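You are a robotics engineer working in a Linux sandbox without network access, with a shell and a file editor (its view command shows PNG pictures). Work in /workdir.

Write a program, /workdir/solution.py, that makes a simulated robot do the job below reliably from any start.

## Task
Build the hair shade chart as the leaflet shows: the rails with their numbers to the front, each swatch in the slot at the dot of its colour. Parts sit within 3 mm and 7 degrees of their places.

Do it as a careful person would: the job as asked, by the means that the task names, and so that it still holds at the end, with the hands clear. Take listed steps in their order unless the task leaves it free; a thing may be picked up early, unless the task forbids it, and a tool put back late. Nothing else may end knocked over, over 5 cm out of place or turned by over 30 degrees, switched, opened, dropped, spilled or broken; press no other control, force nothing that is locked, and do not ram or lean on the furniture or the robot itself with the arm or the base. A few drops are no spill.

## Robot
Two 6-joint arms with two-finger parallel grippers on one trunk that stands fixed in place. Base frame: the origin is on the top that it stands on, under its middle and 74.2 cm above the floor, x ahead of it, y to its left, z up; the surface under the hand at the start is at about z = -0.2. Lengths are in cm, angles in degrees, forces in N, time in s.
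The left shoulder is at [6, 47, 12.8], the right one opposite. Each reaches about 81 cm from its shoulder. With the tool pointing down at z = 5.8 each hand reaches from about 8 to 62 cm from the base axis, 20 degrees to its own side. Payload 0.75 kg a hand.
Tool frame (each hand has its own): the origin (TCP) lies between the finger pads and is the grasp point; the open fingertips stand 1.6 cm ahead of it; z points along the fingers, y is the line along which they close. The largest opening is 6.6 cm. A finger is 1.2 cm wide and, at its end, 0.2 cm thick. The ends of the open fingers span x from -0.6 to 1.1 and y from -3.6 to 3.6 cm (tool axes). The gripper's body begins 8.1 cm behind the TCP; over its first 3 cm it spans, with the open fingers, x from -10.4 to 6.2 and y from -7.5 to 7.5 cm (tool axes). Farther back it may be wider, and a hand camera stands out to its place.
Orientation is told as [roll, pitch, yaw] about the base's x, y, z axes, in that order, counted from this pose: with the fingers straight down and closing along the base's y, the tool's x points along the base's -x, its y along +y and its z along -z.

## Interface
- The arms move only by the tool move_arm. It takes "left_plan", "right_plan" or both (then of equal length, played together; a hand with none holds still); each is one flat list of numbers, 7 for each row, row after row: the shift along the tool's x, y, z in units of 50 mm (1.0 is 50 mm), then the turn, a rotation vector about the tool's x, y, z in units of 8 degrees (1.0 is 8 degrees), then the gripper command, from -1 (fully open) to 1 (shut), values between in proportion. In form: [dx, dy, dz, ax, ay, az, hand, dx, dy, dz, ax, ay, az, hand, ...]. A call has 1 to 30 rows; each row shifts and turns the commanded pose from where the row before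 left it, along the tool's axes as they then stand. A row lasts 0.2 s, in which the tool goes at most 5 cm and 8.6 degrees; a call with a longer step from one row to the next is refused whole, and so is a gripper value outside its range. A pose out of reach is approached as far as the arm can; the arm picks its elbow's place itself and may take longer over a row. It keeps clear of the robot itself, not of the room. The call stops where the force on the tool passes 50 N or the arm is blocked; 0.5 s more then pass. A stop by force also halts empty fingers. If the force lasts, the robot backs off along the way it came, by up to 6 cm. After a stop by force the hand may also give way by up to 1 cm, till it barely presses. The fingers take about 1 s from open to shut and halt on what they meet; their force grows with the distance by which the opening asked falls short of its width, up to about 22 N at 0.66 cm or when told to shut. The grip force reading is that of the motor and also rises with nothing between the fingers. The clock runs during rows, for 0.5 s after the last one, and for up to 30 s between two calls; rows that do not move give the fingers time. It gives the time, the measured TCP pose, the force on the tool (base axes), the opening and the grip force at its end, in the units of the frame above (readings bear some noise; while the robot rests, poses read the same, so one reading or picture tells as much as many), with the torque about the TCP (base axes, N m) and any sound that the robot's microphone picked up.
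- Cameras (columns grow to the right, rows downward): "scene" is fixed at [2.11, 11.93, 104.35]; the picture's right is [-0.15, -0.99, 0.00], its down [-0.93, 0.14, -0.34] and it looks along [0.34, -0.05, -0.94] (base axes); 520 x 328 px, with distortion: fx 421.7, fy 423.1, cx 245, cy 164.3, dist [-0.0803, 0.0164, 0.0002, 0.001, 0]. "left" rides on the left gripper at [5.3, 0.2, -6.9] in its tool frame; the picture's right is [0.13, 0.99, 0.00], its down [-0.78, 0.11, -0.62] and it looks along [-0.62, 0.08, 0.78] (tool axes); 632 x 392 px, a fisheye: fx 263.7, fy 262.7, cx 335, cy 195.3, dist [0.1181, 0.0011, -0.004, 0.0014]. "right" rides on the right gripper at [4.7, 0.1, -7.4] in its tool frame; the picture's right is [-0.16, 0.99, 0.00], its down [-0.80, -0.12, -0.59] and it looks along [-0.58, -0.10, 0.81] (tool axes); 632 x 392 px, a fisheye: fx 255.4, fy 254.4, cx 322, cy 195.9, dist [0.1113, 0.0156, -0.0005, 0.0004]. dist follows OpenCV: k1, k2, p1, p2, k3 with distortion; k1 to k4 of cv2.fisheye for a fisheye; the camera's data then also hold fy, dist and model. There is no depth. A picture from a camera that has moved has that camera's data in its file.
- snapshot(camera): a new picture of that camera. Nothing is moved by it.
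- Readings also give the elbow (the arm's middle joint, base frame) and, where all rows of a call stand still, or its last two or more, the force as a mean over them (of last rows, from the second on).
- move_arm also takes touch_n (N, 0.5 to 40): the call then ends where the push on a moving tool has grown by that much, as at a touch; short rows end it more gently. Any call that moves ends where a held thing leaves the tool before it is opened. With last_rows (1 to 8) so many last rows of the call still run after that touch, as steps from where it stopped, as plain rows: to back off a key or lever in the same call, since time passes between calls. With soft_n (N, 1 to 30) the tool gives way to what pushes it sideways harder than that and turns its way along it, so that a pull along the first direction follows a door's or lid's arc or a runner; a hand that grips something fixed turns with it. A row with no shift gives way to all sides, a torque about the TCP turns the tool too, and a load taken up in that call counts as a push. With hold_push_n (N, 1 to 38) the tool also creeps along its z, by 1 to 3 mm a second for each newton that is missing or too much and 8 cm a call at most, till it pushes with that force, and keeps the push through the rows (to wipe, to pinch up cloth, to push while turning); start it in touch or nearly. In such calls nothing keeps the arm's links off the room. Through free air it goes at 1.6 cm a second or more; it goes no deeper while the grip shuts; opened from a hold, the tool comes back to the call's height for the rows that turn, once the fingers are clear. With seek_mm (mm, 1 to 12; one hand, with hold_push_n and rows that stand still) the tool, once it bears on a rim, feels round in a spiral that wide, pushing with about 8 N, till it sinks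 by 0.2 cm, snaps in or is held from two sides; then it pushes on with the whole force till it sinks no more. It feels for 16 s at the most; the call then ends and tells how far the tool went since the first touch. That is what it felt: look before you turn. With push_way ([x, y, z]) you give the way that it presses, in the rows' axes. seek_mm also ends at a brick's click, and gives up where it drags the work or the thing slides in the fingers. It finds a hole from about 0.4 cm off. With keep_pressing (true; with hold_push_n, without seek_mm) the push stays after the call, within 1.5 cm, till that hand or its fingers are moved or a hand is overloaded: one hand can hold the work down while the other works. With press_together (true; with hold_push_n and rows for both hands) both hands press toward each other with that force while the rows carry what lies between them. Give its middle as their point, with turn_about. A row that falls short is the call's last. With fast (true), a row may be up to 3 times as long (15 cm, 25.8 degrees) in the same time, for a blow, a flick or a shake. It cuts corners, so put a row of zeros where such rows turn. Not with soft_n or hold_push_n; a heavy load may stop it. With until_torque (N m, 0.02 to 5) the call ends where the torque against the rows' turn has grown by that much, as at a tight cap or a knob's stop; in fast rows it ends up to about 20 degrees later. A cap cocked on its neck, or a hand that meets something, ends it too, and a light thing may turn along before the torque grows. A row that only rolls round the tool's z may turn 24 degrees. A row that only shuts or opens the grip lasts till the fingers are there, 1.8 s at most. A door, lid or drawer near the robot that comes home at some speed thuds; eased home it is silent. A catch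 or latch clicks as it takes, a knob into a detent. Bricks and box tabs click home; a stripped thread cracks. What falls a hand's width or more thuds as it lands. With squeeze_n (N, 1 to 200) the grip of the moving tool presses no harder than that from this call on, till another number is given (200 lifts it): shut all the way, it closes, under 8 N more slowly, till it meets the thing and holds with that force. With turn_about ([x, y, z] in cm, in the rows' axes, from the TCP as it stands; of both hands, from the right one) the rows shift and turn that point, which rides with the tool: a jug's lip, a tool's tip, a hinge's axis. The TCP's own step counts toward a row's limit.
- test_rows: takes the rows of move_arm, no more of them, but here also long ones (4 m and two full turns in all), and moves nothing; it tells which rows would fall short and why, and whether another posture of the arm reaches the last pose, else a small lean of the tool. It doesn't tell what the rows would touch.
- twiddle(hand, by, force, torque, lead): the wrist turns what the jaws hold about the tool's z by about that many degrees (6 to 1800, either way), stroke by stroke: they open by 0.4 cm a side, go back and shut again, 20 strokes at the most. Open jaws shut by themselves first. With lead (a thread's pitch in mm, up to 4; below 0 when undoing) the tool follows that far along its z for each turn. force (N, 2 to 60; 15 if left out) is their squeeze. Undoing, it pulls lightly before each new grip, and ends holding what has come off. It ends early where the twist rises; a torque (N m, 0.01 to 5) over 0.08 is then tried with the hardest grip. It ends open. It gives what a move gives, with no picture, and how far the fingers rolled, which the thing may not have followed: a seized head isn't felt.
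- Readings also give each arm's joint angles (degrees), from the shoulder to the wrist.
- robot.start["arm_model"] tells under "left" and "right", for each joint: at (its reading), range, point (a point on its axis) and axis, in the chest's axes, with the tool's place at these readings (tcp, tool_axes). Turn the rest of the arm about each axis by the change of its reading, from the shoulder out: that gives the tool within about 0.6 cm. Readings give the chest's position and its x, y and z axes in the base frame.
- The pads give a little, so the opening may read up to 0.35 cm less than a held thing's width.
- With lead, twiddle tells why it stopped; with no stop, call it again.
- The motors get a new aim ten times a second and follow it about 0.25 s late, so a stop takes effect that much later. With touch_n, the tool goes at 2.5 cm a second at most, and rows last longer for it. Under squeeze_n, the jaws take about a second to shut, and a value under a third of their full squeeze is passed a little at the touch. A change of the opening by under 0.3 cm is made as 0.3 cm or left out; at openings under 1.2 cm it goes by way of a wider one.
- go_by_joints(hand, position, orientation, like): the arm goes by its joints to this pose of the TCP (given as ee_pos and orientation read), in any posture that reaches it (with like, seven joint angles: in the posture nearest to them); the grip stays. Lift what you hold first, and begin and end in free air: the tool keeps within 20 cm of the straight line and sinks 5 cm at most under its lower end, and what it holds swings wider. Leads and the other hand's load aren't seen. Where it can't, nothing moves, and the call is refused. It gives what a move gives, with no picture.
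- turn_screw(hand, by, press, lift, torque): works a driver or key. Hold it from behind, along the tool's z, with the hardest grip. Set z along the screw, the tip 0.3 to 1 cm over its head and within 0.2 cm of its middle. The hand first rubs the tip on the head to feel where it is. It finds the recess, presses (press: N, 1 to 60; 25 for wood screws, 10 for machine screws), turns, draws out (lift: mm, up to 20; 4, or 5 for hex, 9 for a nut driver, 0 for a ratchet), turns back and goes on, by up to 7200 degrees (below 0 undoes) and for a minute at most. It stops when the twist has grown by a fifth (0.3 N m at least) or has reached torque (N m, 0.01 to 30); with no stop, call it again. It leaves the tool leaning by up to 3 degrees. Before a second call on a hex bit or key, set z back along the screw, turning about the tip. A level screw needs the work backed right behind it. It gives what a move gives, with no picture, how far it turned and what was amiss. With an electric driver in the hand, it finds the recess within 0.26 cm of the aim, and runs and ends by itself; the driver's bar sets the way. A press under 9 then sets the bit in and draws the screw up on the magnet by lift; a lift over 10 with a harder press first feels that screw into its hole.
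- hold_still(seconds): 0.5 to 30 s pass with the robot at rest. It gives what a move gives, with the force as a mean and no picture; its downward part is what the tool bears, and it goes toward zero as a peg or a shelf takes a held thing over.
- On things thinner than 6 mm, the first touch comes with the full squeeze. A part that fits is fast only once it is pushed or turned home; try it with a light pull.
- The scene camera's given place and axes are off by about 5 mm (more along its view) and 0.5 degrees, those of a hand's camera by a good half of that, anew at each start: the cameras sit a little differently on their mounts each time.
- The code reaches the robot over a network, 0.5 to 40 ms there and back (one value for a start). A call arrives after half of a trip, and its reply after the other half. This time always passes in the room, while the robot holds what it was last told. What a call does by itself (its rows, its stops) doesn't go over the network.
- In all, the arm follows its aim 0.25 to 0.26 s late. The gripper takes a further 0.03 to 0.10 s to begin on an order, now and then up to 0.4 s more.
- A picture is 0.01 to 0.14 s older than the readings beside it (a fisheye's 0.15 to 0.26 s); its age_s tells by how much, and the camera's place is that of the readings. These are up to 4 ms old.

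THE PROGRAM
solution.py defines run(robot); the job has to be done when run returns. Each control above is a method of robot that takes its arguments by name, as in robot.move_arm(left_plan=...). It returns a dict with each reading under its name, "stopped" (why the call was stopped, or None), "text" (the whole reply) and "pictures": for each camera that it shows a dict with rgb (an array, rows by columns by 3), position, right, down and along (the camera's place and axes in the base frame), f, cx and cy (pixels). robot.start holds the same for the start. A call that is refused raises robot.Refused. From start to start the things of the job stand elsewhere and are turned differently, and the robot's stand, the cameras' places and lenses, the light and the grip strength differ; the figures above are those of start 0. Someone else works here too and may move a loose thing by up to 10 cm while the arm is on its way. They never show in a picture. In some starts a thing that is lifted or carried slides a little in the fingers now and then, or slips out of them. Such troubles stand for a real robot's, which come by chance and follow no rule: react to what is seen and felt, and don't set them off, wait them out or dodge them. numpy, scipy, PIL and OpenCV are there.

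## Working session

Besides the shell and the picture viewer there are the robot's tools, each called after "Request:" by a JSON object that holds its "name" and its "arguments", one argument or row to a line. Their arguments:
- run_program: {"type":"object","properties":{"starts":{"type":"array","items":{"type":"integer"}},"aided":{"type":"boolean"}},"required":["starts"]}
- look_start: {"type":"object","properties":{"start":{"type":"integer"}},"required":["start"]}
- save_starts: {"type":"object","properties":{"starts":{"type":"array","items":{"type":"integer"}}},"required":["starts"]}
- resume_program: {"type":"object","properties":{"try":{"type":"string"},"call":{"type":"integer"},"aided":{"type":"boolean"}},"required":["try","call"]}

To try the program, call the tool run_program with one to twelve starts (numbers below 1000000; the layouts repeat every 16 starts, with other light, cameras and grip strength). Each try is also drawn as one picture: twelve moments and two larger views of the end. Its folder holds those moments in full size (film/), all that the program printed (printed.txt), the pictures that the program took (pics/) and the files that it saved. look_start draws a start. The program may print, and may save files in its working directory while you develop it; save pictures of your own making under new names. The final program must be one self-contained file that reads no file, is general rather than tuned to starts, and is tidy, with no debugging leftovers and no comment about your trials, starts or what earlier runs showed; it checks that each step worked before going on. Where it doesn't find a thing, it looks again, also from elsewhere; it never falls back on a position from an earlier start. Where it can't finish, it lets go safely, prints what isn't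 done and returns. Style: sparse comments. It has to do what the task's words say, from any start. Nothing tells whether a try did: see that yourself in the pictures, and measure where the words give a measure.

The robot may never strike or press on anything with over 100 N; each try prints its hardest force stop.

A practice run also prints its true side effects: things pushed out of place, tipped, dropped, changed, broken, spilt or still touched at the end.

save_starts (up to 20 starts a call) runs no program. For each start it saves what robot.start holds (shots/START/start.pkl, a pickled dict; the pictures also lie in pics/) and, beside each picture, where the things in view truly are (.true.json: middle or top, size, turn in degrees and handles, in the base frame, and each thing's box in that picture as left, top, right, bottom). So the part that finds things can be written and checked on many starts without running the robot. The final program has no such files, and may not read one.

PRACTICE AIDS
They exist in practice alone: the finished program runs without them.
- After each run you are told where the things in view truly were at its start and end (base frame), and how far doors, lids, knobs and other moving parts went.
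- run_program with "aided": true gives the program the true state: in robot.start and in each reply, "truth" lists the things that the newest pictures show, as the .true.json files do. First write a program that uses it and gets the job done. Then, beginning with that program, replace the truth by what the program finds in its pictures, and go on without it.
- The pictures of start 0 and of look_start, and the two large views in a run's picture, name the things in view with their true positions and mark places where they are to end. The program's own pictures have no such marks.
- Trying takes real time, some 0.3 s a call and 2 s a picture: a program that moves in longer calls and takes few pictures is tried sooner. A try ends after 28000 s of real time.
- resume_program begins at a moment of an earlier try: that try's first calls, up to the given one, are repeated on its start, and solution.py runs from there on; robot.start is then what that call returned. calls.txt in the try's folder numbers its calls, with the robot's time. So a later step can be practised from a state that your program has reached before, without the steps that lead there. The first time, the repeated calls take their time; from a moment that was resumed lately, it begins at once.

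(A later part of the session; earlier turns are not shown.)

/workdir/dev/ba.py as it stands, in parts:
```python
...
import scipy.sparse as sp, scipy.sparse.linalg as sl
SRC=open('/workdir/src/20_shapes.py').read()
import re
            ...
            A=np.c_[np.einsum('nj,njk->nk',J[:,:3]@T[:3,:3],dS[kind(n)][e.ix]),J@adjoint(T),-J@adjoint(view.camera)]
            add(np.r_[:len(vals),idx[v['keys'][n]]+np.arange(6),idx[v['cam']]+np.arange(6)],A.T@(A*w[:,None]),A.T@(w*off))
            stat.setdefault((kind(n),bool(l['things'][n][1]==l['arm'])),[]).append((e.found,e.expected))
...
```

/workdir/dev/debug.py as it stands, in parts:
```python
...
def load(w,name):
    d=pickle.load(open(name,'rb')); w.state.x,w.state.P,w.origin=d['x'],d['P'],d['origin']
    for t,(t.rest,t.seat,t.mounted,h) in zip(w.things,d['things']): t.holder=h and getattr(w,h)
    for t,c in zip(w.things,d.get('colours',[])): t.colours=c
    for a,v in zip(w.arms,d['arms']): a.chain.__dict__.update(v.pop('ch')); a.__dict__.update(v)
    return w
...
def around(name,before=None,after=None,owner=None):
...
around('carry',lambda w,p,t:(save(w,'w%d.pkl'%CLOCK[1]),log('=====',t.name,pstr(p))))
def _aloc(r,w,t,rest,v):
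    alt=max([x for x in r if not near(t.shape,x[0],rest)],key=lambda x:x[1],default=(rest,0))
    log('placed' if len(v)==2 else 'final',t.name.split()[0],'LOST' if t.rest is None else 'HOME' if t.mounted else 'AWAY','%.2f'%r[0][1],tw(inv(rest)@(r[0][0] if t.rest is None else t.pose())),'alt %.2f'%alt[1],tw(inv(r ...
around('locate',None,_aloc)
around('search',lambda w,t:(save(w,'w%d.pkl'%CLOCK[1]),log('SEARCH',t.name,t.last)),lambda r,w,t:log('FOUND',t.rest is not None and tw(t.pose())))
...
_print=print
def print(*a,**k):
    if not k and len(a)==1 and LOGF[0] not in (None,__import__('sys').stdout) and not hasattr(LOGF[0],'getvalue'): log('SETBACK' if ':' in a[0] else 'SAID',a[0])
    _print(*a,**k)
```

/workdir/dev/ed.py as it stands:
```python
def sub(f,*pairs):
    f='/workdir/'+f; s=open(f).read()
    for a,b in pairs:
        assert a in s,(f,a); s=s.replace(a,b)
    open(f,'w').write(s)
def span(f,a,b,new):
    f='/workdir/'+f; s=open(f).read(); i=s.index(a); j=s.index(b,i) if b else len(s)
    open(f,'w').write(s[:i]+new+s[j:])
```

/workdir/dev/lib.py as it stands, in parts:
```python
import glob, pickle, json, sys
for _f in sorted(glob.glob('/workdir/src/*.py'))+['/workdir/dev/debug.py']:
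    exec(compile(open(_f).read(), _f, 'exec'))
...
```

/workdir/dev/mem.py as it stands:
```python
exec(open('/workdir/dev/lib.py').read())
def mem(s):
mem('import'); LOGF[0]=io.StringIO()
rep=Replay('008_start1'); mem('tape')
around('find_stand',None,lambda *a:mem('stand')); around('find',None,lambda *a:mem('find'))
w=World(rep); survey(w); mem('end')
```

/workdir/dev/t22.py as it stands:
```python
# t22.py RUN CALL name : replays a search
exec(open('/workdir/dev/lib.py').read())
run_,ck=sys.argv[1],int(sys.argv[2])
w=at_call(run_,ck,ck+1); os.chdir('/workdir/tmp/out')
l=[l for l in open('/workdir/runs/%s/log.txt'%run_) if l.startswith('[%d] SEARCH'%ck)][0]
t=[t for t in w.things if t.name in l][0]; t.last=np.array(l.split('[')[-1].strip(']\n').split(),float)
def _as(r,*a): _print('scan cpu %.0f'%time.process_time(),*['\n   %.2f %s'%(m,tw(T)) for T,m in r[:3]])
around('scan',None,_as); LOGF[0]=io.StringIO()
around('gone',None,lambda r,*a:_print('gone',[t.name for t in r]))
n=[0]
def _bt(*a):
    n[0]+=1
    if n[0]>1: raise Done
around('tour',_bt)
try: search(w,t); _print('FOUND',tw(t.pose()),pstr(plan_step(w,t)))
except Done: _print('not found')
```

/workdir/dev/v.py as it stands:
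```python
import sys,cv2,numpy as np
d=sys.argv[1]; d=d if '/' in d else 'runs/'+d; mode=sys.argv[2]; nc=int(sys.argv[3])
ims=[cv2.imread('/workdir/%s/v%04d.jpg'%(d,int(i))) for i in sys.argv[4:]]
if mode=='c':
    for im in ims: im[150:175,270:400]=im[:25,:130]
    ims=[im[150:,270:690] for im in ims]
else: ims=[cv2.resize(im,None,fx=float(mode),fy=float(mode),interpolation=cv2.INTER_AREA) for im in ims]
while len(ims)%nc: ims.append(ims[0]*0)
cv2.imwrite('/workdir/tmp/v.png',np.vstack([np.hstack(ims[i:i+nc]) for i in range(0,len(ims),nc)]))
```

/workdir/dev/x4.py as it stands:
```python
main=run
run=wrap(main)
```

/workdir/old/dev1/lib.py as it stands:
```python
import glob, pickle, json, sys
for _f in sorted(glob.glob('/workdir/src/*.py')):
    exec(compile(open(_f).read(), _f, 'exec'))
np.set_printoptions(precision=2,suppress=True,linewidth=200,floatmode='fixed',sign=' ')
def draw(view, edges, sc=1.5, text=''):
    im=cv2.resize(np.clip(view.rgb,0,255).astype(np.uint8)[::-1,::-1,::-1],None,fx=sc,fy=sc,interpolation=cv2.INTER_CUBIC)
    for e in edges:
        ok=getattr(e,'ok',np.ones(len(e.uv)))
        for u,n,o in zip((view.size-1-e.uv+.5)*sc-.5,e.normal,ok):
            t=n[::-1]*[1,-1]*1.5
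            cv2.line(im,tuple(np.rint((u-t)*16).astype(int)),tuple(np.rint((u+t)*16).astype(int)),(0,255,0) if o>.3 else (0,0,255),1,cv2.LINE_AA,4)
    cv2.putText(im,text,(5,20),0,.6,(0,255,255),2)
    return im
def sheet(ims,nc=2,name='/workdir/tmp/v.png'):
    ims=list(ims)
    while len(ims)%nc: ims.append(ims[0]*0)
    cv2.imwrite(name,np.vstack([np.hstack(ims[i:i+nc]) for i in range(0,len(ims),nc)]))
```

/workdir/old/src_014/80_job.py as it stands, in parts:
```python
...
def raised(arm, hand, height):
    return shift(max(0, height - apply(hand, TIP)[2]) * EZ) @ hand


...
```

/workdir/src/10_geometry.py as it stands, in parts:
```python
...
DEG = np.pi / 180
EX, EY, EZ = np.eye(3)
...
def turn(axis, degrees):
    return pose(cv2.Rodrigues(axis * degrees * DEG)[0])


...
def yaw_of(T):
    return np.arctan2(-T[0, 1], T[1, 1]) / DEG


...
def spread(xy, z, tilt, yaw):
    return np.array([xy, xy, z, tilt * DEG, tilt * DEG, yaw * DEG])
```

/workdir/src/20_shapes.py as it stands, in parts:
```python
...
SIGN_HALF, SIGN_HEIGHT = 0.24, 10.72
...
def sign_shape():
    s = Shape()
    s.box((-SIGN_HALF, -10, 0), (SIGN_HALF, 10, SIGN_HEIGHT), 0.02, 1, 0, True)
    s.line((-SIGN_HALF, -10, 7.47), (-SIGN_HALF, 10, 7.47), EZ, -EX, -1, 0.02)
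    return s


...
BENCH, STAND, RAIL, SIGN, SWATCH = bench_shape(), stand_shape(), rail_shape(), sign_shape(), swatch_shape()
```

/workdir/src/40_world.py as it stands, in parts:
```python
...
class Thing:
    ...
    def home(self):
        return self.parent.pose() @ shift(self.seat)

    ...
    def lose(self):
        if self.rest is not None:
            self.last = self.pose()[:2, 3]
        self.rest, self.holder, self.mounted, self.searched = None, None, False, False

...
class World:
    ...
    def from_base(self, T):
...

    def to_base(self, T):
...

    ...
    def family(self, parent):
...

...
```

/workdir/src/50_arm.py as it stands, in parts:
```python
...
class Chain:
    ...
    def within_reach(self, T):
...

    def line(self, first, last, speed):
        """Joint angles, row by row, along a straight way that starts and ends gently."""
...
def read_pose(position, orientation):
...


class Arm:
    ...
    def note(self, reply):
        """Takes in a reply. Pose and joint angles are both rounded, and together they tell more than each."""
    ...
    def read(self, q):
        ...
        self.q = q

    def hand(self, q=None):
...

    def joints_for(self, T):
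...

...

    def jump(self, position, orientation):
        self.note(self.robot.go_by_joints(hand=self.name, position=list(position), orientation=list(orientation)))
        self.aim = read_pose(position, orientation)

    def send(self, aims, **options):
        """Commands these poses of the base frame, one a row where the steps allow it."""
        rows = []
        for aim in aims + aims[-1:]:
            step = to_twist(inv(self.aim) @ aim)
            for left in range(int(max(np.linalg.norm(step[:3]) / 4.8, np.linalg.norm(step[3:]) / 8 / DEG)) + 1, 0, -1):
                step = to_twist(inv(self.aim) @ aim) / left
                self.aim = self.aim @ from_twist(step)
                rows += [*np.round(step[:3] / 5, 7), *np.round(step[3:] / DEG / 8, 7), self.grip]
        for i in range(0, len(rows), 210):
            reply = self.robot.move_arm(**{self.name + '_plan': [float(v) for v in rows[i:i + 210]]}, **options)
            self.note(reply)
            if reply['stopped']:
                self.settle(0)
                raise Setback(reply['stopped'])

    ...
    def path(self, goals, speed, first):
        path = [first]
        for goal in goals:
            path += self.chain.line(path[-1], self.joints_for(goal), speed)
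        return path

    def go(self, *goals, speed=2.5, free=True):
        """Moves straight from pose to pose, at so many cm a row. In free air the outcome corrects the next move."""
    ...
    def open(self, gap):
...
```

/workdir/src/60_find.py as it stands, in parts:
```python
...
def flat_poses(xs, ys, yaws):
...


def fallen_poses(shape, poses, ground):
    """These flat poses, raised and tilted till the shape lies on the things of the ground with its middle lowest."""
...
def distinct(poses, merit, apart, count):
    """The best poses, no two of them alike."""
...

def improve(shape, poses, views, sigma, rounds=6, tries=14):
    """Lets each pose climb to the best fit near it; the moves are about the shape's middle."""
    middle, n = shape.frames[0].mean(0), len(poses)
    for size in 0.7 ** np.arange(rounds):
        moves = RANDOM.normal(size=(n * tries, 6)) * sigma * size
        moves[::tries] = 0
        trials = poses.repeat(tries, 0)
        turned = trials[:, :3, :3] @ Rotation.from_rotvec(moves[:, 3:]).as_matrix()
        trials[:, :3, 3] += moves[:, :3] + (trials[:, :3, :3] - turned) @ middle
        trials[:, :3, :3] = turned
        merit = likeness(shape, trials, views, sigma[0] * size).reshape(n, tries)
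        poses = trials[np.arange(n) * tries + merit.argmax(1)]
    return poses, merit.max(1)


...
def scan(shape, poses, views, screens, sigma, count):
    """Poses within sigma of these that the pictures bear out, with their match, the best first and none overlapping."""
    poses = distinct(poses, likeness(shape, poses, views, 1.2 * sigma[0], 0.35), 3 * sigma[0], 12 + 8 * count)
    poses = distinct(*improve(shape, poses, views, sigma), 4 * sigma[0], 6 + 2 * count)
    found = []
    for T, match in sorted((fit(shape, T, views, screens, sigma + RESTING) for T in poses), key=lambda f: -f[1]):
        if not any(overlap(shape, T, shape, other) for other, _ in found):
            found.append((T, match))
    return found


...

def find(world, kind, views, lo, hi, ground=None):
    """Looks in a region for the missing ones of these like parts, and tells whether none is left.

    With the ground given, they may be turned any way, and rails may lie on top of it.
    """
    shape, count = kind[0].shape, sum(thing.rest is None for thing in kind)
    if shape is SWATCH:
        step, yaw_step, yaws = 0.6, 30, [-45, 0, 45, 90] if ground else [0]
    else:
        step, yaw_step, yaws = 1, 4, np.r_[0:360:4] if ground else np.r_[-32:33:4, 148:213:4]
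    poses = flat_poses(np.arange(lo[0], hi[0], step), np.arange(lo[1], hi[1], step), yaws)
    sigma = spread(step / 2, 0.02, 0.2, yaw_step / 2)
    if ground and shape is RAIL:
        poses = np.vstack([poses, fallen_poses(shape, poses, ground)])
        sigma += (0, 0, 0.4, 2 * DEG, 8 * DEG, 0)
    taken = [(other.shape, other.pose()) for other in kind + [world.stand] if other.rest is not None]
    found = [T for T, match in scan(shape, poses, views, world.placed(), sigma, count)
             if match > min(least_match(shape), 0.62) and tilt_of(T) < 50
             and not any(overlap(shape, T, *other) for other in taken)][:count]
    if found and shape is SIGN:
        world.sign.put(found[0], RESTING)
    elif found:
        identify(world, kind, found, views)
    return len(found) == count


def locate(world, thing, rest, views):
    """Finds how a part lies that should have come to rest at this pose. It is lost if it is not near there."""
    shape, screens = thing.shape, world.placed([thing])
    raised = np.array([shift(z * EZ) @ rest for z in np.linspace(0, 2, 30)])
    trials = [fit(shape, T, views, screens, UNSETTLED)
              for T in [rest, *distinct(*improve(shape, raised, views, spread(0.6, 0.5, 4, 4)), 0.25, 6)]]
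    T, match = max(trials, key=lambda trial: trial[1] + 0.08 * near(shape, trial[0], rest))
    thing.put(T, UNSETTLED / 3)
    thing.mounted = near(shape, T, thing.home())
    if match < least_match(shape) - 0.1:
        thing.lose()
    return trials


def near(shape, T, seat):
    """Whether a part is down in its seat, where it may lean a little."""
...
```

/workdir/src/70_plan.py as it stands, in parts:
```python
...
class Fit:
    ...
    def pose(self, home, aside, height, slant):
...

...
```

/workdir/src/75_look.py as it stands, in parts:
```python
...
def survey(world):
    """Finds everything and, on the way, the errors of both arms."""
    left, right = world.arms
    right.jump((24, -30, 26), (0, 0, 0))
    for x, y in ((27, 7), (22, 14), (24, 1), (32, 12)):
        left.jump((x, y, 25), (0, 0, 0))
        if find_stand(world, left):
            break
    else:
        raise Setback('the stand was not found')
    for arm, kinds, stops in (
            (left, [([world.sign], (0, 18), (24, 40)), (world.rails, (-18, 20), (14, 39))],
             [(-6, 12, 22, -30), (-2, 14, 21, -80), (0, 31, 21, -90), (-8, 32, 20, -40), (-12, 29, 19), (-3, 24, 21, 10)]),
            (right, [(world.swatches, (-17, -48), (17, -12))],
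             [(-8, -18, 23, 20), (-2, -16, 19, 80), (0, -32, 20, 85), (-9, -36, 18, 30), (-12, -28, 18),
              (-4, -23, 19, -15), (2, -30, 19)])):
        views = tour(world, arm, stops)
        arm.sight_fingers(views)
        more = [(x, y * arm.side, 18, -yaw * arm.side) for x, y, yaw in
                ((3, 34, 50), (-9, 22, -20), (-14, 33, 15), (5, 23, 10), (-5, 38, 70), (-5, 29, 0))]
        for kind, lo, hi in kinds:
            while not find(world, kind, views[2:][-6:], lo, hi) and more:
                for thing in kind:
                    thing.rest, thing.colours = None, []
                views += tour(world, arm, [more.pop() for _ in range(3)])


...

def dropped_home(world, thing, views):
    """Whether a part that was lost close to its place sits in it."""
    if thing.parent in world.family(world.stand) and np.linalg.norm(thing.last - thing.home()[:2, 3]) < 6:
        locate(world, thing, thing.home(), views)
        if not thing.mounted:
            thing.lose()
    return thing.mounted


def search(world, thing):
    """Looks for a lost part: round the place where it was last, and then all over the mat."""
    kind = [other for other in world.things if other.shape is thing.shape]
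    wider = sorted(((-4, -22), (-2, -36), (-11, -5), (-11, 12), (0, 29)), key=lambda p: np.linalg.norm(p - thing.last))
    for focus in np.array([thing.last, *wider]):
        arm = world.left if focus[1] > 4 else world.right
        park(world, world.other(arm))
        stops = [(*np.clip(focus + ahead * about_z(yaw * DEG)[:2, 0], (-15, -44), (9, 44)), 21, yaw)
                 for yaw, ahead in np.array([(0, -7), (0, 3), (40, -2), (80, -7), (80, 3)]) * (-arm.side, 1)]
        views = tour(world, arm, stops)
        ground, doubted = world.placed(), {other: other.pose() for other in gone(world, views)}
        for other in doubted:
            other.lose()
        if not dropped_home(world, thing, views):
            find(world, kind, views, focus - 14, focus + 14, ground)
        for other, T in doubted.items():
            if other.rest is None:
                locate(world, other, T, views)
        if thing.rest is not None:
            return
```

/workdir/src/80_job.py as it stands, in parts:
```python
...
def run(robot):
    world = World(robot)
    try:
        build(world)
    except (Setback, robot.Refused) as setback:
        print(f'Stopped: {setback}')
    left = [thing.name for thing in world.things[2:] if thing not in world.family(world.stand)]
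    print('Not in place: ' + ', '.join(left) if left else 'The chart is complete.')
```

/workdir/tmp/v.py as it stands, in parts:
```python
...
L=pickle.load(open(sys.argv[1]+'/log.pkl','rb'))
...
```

View /workdir/tmp/v.png

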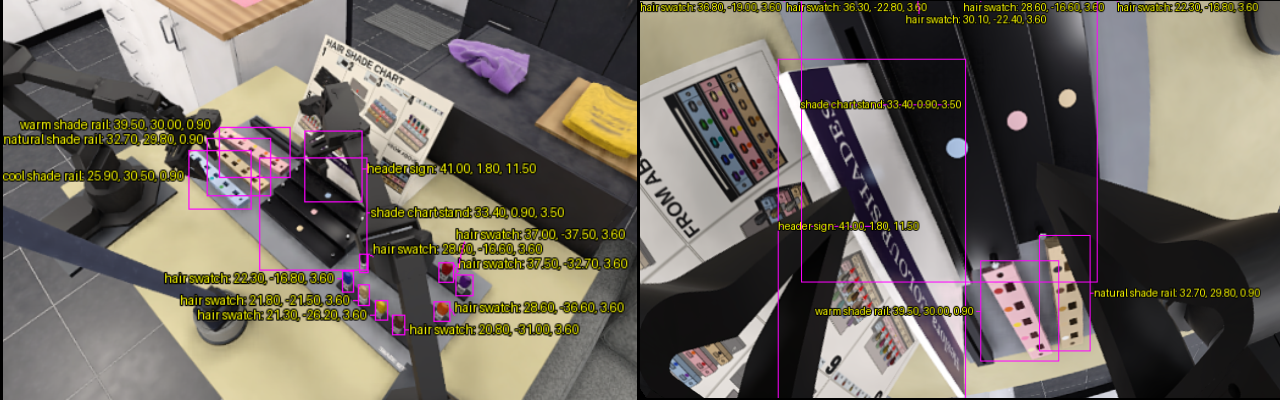

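```bash
cd /workdir && export OMP_NUM_THREADS=1 && cat > tmp/e.py <<'EOF'
exec(open('/workdir/dev/ed.py').read())
sub('src/50_arm.py',('''            path += self.chain.line(path[-1], self.joints_for(goal), speed)
''','''            goal = self.world.from_base(self.chain.within_reach(self.world.to_base(goal)))
            path += self.chain.line(path[-1], self.joints_for(goal), speed)
'''))
sub('src/60_find.py',('''    if ground and shape is RAIL:
        poses = np.vstack([poses, fallen_poses(shape, poses, ground)])
        sigma += (0, 0, 0.4, 2 * DEG, 8 * DEG, 0)
''','''    if ground and shape is not SWATCH:
        poses = np.vstack([poses, fallen_poses(shape, poses, ground)])
        sigma += (0, 0, 0.4, 3 * DEG, 8 * DEG, 0)
    if ground and shape is SIGN:
        poses = np.vstack([poses @ turn(EY, lean) for lean in range(-40, 41, 8)])
'''),
("np.r_[0:360:4] if ground else","np.r_[0:360:4] if ground and shape is RAIL else"),
("With the ground given, they may be turned any way, and rails may lie on top of it.","With the ground given, they may have fallen onto it."),
('''    """Finds how a part lies that should have come to rest at this pose. It is lost if it is not near there."""''',
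 '''    """Finds how a part lies that should have come to rest at this pose, and its match. It is lost if it is not near."""'''),
('''        thing.lose()
    return trials
''','''        thing.lose()
    return match
'''))
span('src/75_look.py','def dropped_home','def search(','''def found_at_home(world, thing, views):
    """Whether a part that was lost close to its place is seen in it or on it."""
    if thing.parent in world.family(world.stand) and np.linalg.norm(thing.last - thing.home()[:2, 3]) < 6:
        if locate(world, thing, thing.home(), views) < 0.8 and not thing.mounted:
            thing.lose()
    return thing.rest is not None


''')
sub('src/75_look.py',('dropped_home','found_at_home'),
("    if thing.parent in world.family(world.stand) and np","    if thing.seat is not None and thing.parent.rest is not None and np"))
sub('dev/debug.py',('''def _aloc(r,w,t,rest,v):
''','''FITS=[]
around('fit',None,lambda r,*a:FITS.append(r))
def _aloc(r,w,t,rest,v):
    r=FITS
'''),("around('locate',None,_aloc)","around('locate',lambda *a:FITS.clear(),_aloc)"))
EOF
python3 tmp/e.py; (for s in 131 136 130; do python3 dev/t22.py 023_start$s 46; done > tmp/a.txt) & for s in 132 133 137; do python3 dev/t22.py 023_start$s 46; done; wait; cat tmp/a.txt
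```

```text
gone []
scan cpu 51 
   0.94 [   9.40   20.82    3.72    0.35   34.85  175.86] 
   0.42 [  -0.76   26.41    1.44 -113.92   -1.65  136.30]
FOUND [   9.40   20.82    3.72    0.35   34.85  175.86] left c0.8 [0.0, 0.0, 8.7] w0.5 sp2.0 lean 25 cam 1 roll 0 
gone ['natural rail']
scan cpu 45 
   0.68 [  10.04   23.16    2.96 -130.49   -4.10  119.38] 
   0.39 [  10.14    4.79   -0.47   19.75    6.17 -177.75] 
   0.34 [10.69 26.20  0.55 -0.71 -8.61 -0.77]
not found
gone []
scan cpu 47 
   0.70 [ 22.47   9.76   1.18  47.14  -4.48 162.07] 
   0.58 [  2.27  28.03   1.32 -81.33  -2.01 159.67] 
   0.38 [ 22.76   7.67   0.55 -47.16  -0.74 157.90]
FOUND [ 22.47   9.76   1.18  47.14  -4.48 162.07] none
gone []
scan cpu 43 
   0.91 [   9.56   15.16    0.02  -48.57   -4.31 -163.14] 
   0.51 [  18.87   16.71   -1.11   28.80    1.92 -168.44] 
   0.40 [ 10.01   2.63   0.77  -4.09 -11.05   1.26]
FOUND [   9.56   15.16    0.02  -48.57   -4.31 -163.14] none
gone []
FOUND [ 8.66  1.78  6.15  5.71  0.09 -0.04] right c0.9 [0.0, 0.0, 8.7] w0.5 sp2.0 lean 25 cam 1 roll 0 
gone []
scan cpu 42 
   0.47 [  22.03   -4.12   -0.03   39.56    4.23 -172.72] 
   0.38 [  17.52    5.88    0.90   27.97   -2.95 -176.62] 
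   0.38 [ 10.19   1.46   0.34  -0.38 -16.60   0.21]
not found
```

```bash
cd /workdir && export OMP_NUM_THREADS=1; python3 - <<'EOF'
exec(open('/workdir/dev/lib.py').read())
out=[]
for d in sorted(glob.glob('/workdir/runs/01[5-9]*')+glob.glob('/workdir/runs/02*')):
    try: L=pickle.load(open(d+'/looks.pkl','rb'))
    except Exception: continue
    T=[l['things']['header sign'][0] for l in L.values() if 'header sign' in l['things']]
    if T: out.append('%s:%d'%(d.split('start')[-1],yaw_of(T[0])))
_print(*out)
EOF
python3 dev/v.py 023_start133 0.7 2 49 53
```

```text
12:0 2:0 3:0 5:0 7:0 0:0 1:0 10:0 11:0 2:0 3:0 4:0 5:0 6:0 7:0 8:0 9:0 10:0 11:0 2:0 3:0 4:-179 9:0 100:0 101:0 102:0 103:0 105:0 106:0 107:0 108:179 109:0 104:0 105:0 106:0 107:0 108:179 110:0 111:0 112:0 120:0 121:0 122:0 123:0 124:178 125:0 126:0 127:0 129:0 130:0 131:0 132:0 133:0 134:0 135:0 136:0 137:0
```

View /workdir/tmp/v.png

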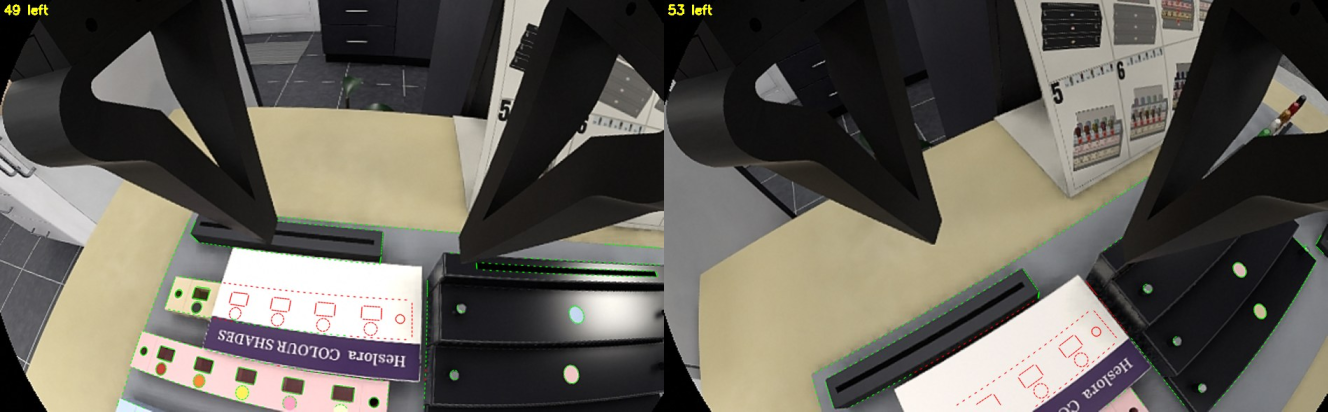

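```bash
cd /workdir && python3 dev/v.py 019_start108 0.6 2 13 15
```

```text
(no output)
```

View /workdir/tmp/v.png

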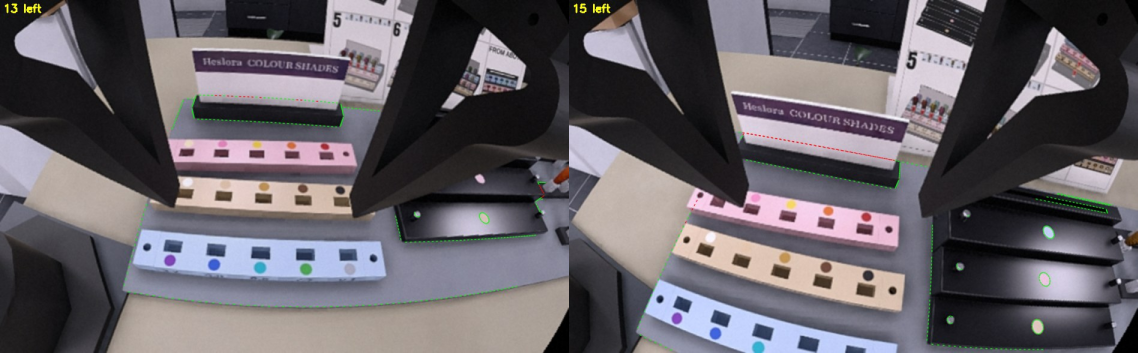

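```bash
cd /workdir && export OMP_NUM_THREADS=1 && cat > tmp/e.py <<'EOF'
exec(open('/workdir/dev/ed.py').read())
sub('src/20_shapes.py',('''    s.line((-SIGN_HALF, -10, 7.47), (-SIGN_HALF, 10, 7.47), EZ, -EX, -1, 0.02)
''','''    for x in (SIGN_HALF, -SIGN_HALF):
        s.line((x, -10, 7.47), (x, 10, 7.47), EZ, np.sign(x) * EX, -1, 0.02)
'''))
span('src/60_find.py','def find(world','    taken = ','''def likely_poses(shape, lo, hi, ground):
    """A grid of poses in a region, and its coarseness. With the ground given, the part may have fallen onto it."""
    if shape is SWATCH:
        step, yaw_step, yaws = 0.6, 30, [-45, 0, 45, 90] if ground else [0]
    elif shape is SIGN:
        step, yaw_step, yaws = 1, 4, np.r_[-32:33:4]
    else:
        step, yaw_step, yaws = 1, 4, np.r_[0:360:4] if ground else np.r_[-32:33:4, 148:213:4]
    poses = flat_poses(np.arange(lo[0], hi[0], step), np.arange(lo[1], min(hi[1], 55), step), yaws)
    sigma = spread(step / 2, 0.02, 0.2, yaw_step / 2)
    if ground and shape is not SWATCH:
        poses = np.vstack([poses, fallen_poses(shape, poses, ground)])
        sigma += (0, 0, 0.4, 3 * DEG, 8 * DEG, 0)
    if ground and shape is SIGN:
        poses = np.vstack([poses @ turn(EY, lean) for lean in range(-40, 41, 8)])
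    return poses, sigma


def find(world, kind, views, lo, hi, ground=None):
    """Looks in a region for the missing ones of these like parts, and tells whether none is left."""
    shape, count = kind[0].shape, sum(thing.rest is None for thing in kind)
    poses, sigma = likely_poses(shape, lo, hi, ground)
''')
sub('src/60_find.py',("np.arange(lo[0], hi[0], step), np.arange(lo[1], min(hi[1], 55), step)","np.arange(lo[0], hi[0], step), np.arange(lo[1], hi[1], step)"))
span('src/50_arm.py','    def jump(','    def send(','''    def jump(self, position):
        goal = read_pose(position, (0, 0, 0))
        try:
            self.note(self.robot.go_by_joints(hand=self.name, position=list(position), orientation=[0, 0, 0]))
            self.aim = goal
        except self.robot.Refused:
            self.send([goal])

''')
sub('src/75_look.py',("right.jump((24, -30, 26), (0, 0, 0))","right.jump((24, -30, 26))"),("left.jump((x, y, 25), (0, 0, 0))","left.jump((x, y, 25))"))
sub('src/80_job.py',('''        print(f'Stopped: {setback}')
''','''        print(f'Stopped: {setback}')
        for arm in world.arms:
            with suppress(Setback, robot.Refused):
                arm.go(raised(arm.hand(), 20))
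'''))
EOF
python3 tmp/e.py; python3 dev/smoke.py dev/x4.py 008_start1 | tail -1; (python3 dev/t22.py 023_start131 46 > tmp/a.txt) & python3 dev/t22.py 023_start132 46; wait; cat tmp/a.txt; python3 dev/mem.py | tail -1; bash dev/mk.sh dev/x4.py; mkdir -p old/src_024; cp src/*.py old/src_024
```

```text
The chart is complete.
gone []
scan cpu 30 
   0.77 [  9.39  22.41   3.13 -21.39   0.31  -0.32] 
   0.33 [ 2.77  6.15  5.29 -0.06 10.59 -0.10] 
   0.32 [ 22.31   9.65   0.76  -1.26 -25.40   2.31]
FOUND [  9.39  22.41   3.13 -21.39   0.31  -0.32] left c0.8 [0.0, 0.0, 8.7] w0.5 sp2.0 lean 25 cam 1 roll 0 
gone []
scan cpu 24 
   0.87 [ 9.54 15.19  0.05 -2.80 32.98  9.98] 
   0.48 [ 20.38  10.42  -0.99   2.54 -21.47  10.29]
FOUND [ 9.54 15.19  0.05 -2.80 32.98  9.98] left c3.2 [0.0, 4.0, 8.7] w0.5 sp2.0 lean 40 cam 1 roll 0 
end 279420 kB peak 316756 kB cpu 11.4
```

```bash
cd /workdir && export OMP_NUM_THREADS=1 && cat > tmp/e.py <<'EOF'
exec(open('/workdir/dev/ed.py').read())
sub('src/60_find.py',('''    poses = distinct(*improve(shape, poses, views, sigma), 4 * sigma[0], 6 + 2 * count)
''','''    poses = distinct(*improve(shape, poses, views, sigma, 10 + 60 // count), 4 * sigma[0], 6 + 2 * count)
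'''),("sigma, rounds=6, tries=14)","sigma, tries=14)"),("np.arange(rounds)","np.arange(6)"))
EOF
python3 tmp/e.py; (python3 dev/t22.py 019_start110 73 > tmp/a.txt) & python3 dev/t22.py 023_start132 46; wait; cat tmp/a.txt; python3 dev/mem.py | tail -1; python3 dev/smoke.py dev/x4.py 008_start1 | tail -1; bash dev/mk.sh dev/x4.py;  cp src/*.py old/src_024
```

```text
gone []
scan cpu 31 
   0.95 [  9.40  20.81   3.72 -22.32   0.22  -0.69] 
   0.37 [ 2.75  6.06  5.71 -2.41  7.77 -0.00] 
   0.33 [ 22.46   9.69   1.21   8.02 -28.20   6.04]
FOUND [  9.40  20.81   3.72 -22.32   0.22  -0.69] left c0.8 [0.0, 0.0, 8.7] w0.5 sp2.0 lean 25 cam 1 roll 0 
gone ['warm rail']
scan cpu 30 
   0.88 [-9.69 29.05 -0.01  0.07 -0.35  0.02] 
   0.84 [-3.02 25.86  1.79  0.02  0.50  8.16] 
   0.46 [  11.53   10.21    6.44  -51.33   23.95 -143.75]
FOUND [-3.02 25.86  1.79  0.02  0.50  8.16] left c-0.5 [-1.1, 0.0, 0.8] w1.7 sp0.8 lean 0 cam 1 roll 0 
end 285276 kB peak 316952 kB cpu 14.7
The chart is complete.
```

```bash
cd /workdir && ls && wc -l src/*.py && ls runs | tail -20 && cat dev/mk.sh && cat dev/x4.py && cat dev/debug.py
```

```text
dev
old
pics
runs
shots
solution.py
src
start0
tmp
   94 src/10_geometry.py
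  175 src/20_shapes.py
  185 src/30_vision.py
  211 src/40_world.py
  195 src/50_arm.py
  244 src/60_find.py
  168 src/70_plan.py
   92 src/75_look.py
  261 src/80_job.py
 1625 total
019_start110
019_start111
019_start112
021_start120
021_start121
021_start122
021_start123
022_start124
022_start125
022_start126
022_start127
022_start129
023_start130
023_start131
023_start132
023_start133
023_start134
023_start135
023_start136
023_start137
#!/bin/bash
cd /workdir; cat src/*.py dev/debug.py "$@" > solution.py; python3 -c "exec(open('solution.py').read())"
main=run
run=wrap(main)

# ---- development only
import pickle, traceback, os
np.set_printoptions(precision=2,suppress=True,linewidth=200,floatmode='fixed',sign=' ')
TAPE=[]; TAPEF=[]; LOOKS={}; LOGF=[None]; NLOOK=[0]; OUT=['.']; CLOCK=[0,0]
def log(*a):
    if LOGF[0] is None: LOGF[0]=open(OUT[0]+'/log.txt','w')
    print('[%d]'%CLOCK[1],*[('%.2f'%v if isinstance(v,(float,np.floating)) else v) for v in a],file=LOGF[0],flush=True)
class Rec:
    def __init__(s,r): s.r=r; s.start=r.start; s.Refused=r.Refused; TAPEF.append(open('tape.pkl','wb')); s.keep(('start',{},s.pack(r.start)))
    def keep(s,x): pickle.dump(x,TAPEF[-1]); TAPEF[-1].flush(); TAPE[:]=TAPE[-5:]+[x]
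    def pack(s,r):
        d=dict(r); d['pictures']={k:{**v,'rgb':cv2.imencode('.png',v['rgb'])[1]} for k,v in (r.get('pictures') or {}).items()}; return d
    def __getattr__(s,n):
        def f(**k):
            CLOCK[1]+=1
            r=getattr(s.r,n)(**k); s.keep((n,k,s.pack(r))); CLOCK[0]=r.get('time_s',CLOCK[0])
            extra=[l for l in r['text'].split('\n') if not l.startswith(('time_s','left_','right_','chest','left joints allow','right joints allow'))]
            if n!='snapshot' and (r['stopped'] or extra): log('REPLY',n,r['stopped'],' | '.join(extra)[:400])
            return r
        return f
def draw(view, edges, sc=1.5, text=''):
    im=cv2.resize(np.clip(view.rgb,0,255).astype(np.uint8)[::-1,::-1,::-1],None,fx=sc,fy=sc,interpolation=cv2.INTER_CUBIC)
    for e in edges:
        ok=getattr(e,'ok',np.ones(len(e.uv)))
        for u,n,o in zip((view.size-1-e.uv+.5)*sc-.5,e.normal,ok):
            t=n[::-1]*[1,-1]*1.5
            cv2.line(im,tuple(np.rint((u-t)*16).astype(int)),tuple(np.rint((u+t)*16).astype(int)),(0,255,0) if o>.3 else (0,0,255),1,cv2.LINE_AA,4)
    cv2.putText(im,text,(5,20),0,.6,(0,255,255),2)
    return im
_look=World.look
def _dlook(s,arm,*d):
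    t=time.process_time(); v=_look(s,arm,*d); n=CLOCK[1]
    cv2.imwrite(OUT[0]+'/v%04d.jpg'%n,draw(v,v.edges.values(),1.5,'%d %s'%(n,arm.name)),[1,88])
    log('look',arm.name,'stand %.2f'%s.stand.match,*['%s %.2f/%d'%(t.name.split()[0],t.match,t.seen) for t in s.known() if t is not s.stand and (t.holder or (t.seen>12 and t.match<.5))])
    LOOKS[n]=dict(arm=arm.name,camera=v.camera,scale=s.scale(),hands={a.name:(a.hand(),a.gap,a.mount) for a in s.arms},things={t.name:(t.pose(),t.holder and t.holder.name,t.match,t.seen) for t in s.known()})
    return v
World.look=_dlook
def wrap(main):
    def run(robot):
        t=time.time()
        try: main(Rec(robot))
        except Exception: log(traceback.format_exc()); print(traceback.format_exc()[-600:])
        finally: pickle.dump(LOOKS,open('looks.pkl','wb')); pickle.dump(GO,open('go.pkl','wb')); log('real %.0f cpu %.0f mb %d'%(time.time()-t,time.process_time(),__import__('resource').getrusage(0).ru_maxrss/1024))
    return run
def save(w,name):
    pickle.dump(dict(x=w.state.x,P=w.state.P,origin=w.origin,things=[(t.rest,t.seat,t.mounted,t.holder and t.holder.name) for t in w.things],colours=[t.colours for t in w.things],
        arms=[{k:getattr(a,k) for k in ('q','aim','grip','joints','zero','mount','gap')}|{'ch':a.chain.__dict__} for a in w.arms]),open(name,'wb'))
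def load(w,name):
    d=pickle.load(open(name,'rb')); w.state.x,w.state.P,w.origin=d['x'],d['P'],d['origin']
    for t,(t.rest,t.seat,t.mounted,h) in zip(w.things,d['things']): t.holder=h and getattr(w,h)
    for t,c in zip(w.things,d.get('colours',[])): t.colours=c
    for a,v in zip(w.arms,d['arms']): a.chain.__dict__.update(v.pop('ch')); a.__dict__.update(v)
    return w
def pstr(p):
    if p.hold is None: return 'none'
    h=p.hold
    return '%s c%.1f %s w%.1f sp%.1f lean %d cam %d roll %d %s'%(p.arm.name,p.cost,h.grip[:3,3].round(1).tolist(),h.width,h.gap-h.width,h.lean,h.camera,p.roll,'' if p.spot is None else 'spot %s tilt %d'%(p.spot[:3,3],tilt_of(p.spot)))
def tw(T): return to_twist(T)/[1,1,1,DEG,DEG,DEG]
def rel(arm, hold, T): return tw(inv(arm.hand() @ inv(hold.hand(arm, np.eye(4))) @ hold.grip) @ T @ hold.grip)
def around(name,before=None,after=None,owner=None):
    f=getattr(owner,name) if owner else globals()[name]
    def g(*a,**k):
        if before: before(*a,**k)
        r=f(*a,**k)
        if after: after(r,*a,**k)
        return r
    if owner: setattr(owner,name,g)
    else: globals()[name]=g
GO=[]
def _ago(r,a,*goals,speed=2.5,free=True):
    GO[-1].update(want=a.joints_for(goals[-1]),got=a.joints,speed=speed,free=free)
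    t=[t for t in a.world.things if t.holder is a]
    tq=None if free else [x for x in TAPE[-5:] if x[0]=='move_arm'][-1][2][a.name+'_ft_torque']
    m=t and fit_of(t[0].shape,a).miss(t[0])
    if t and abs(m).max()<4: log('  air ' if free else '  push',*m,a.force.tolist(),*([] if free else [tq]))
    elif speed<1: log('  go',(a.tips()-goals[-1]@shift(TIP*a.world.scale()))[:3,3],a.force.tolist())
around('go',lambda a,*g,**k:GO.append(dict(call=CLOCK[1],arm=a.name,start=a.joints,n=len(g))),_ago,Arm)
around('watch',None,lambda r,w,t,h,*a:log('watch',t.holder.gap*w.scale(),t.match,rel(t.holder,h,t.pose())))
around('engage',None,lambda r,*a:log('IN' if r else 'OUT'))
around('carry',lambda w,p,t:(save(w,'w%d.pkl'%CLOCK[1]),log('=====',t.name,pstr(p))))
FITS=[]
around('fit',None,lambda r,*a:FITS.append(r))
def _aloc(r,w,t,rest,v):
    r=FITS
    alt=max([x for x in r if not near(t.shape,x[0],rest)],key=lambda x:x[1],default=(rest,0))
    log('placed' if len(v)==2 else 'final',t.name.split()[0],'LOST' if t.rest is None else 'HOME' if t.mounted else 'AWAY','%.2f'%r[0][1],tw(inv(rest)@(r[0][0] if t.rest is None else t.pose())),'alt %.2f'%alt[1],tw(inv(rest)@alt[0])[:3],'st',tw(w.stand.pose())[[0,1,5]])
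around('locate',lambda *a:FITS.clear(),_aloc)
around('search',lambda w,t:(save(w,'w%d.pkl'%CLOCK[1]),log('SEARCH',t.name,t.last)),lambda r,w,t:log('FOUND',t.rest is not None and tw(t.pose())))
around('inspect',lambda w:(save(w,'w%d.pkl'%CLOCK[1]),log('INSPECT')))
_print=print
def print(*a,**k):
    if not k and len(a)==1 and LOGF[0] not in (None,__import__('sys').stdout) and not hasattr(LOGF[0],'getvalue'): log('SETBACK' if ':' in a[0] else 'SAID',a[0])
    _print(*a,**k)
```

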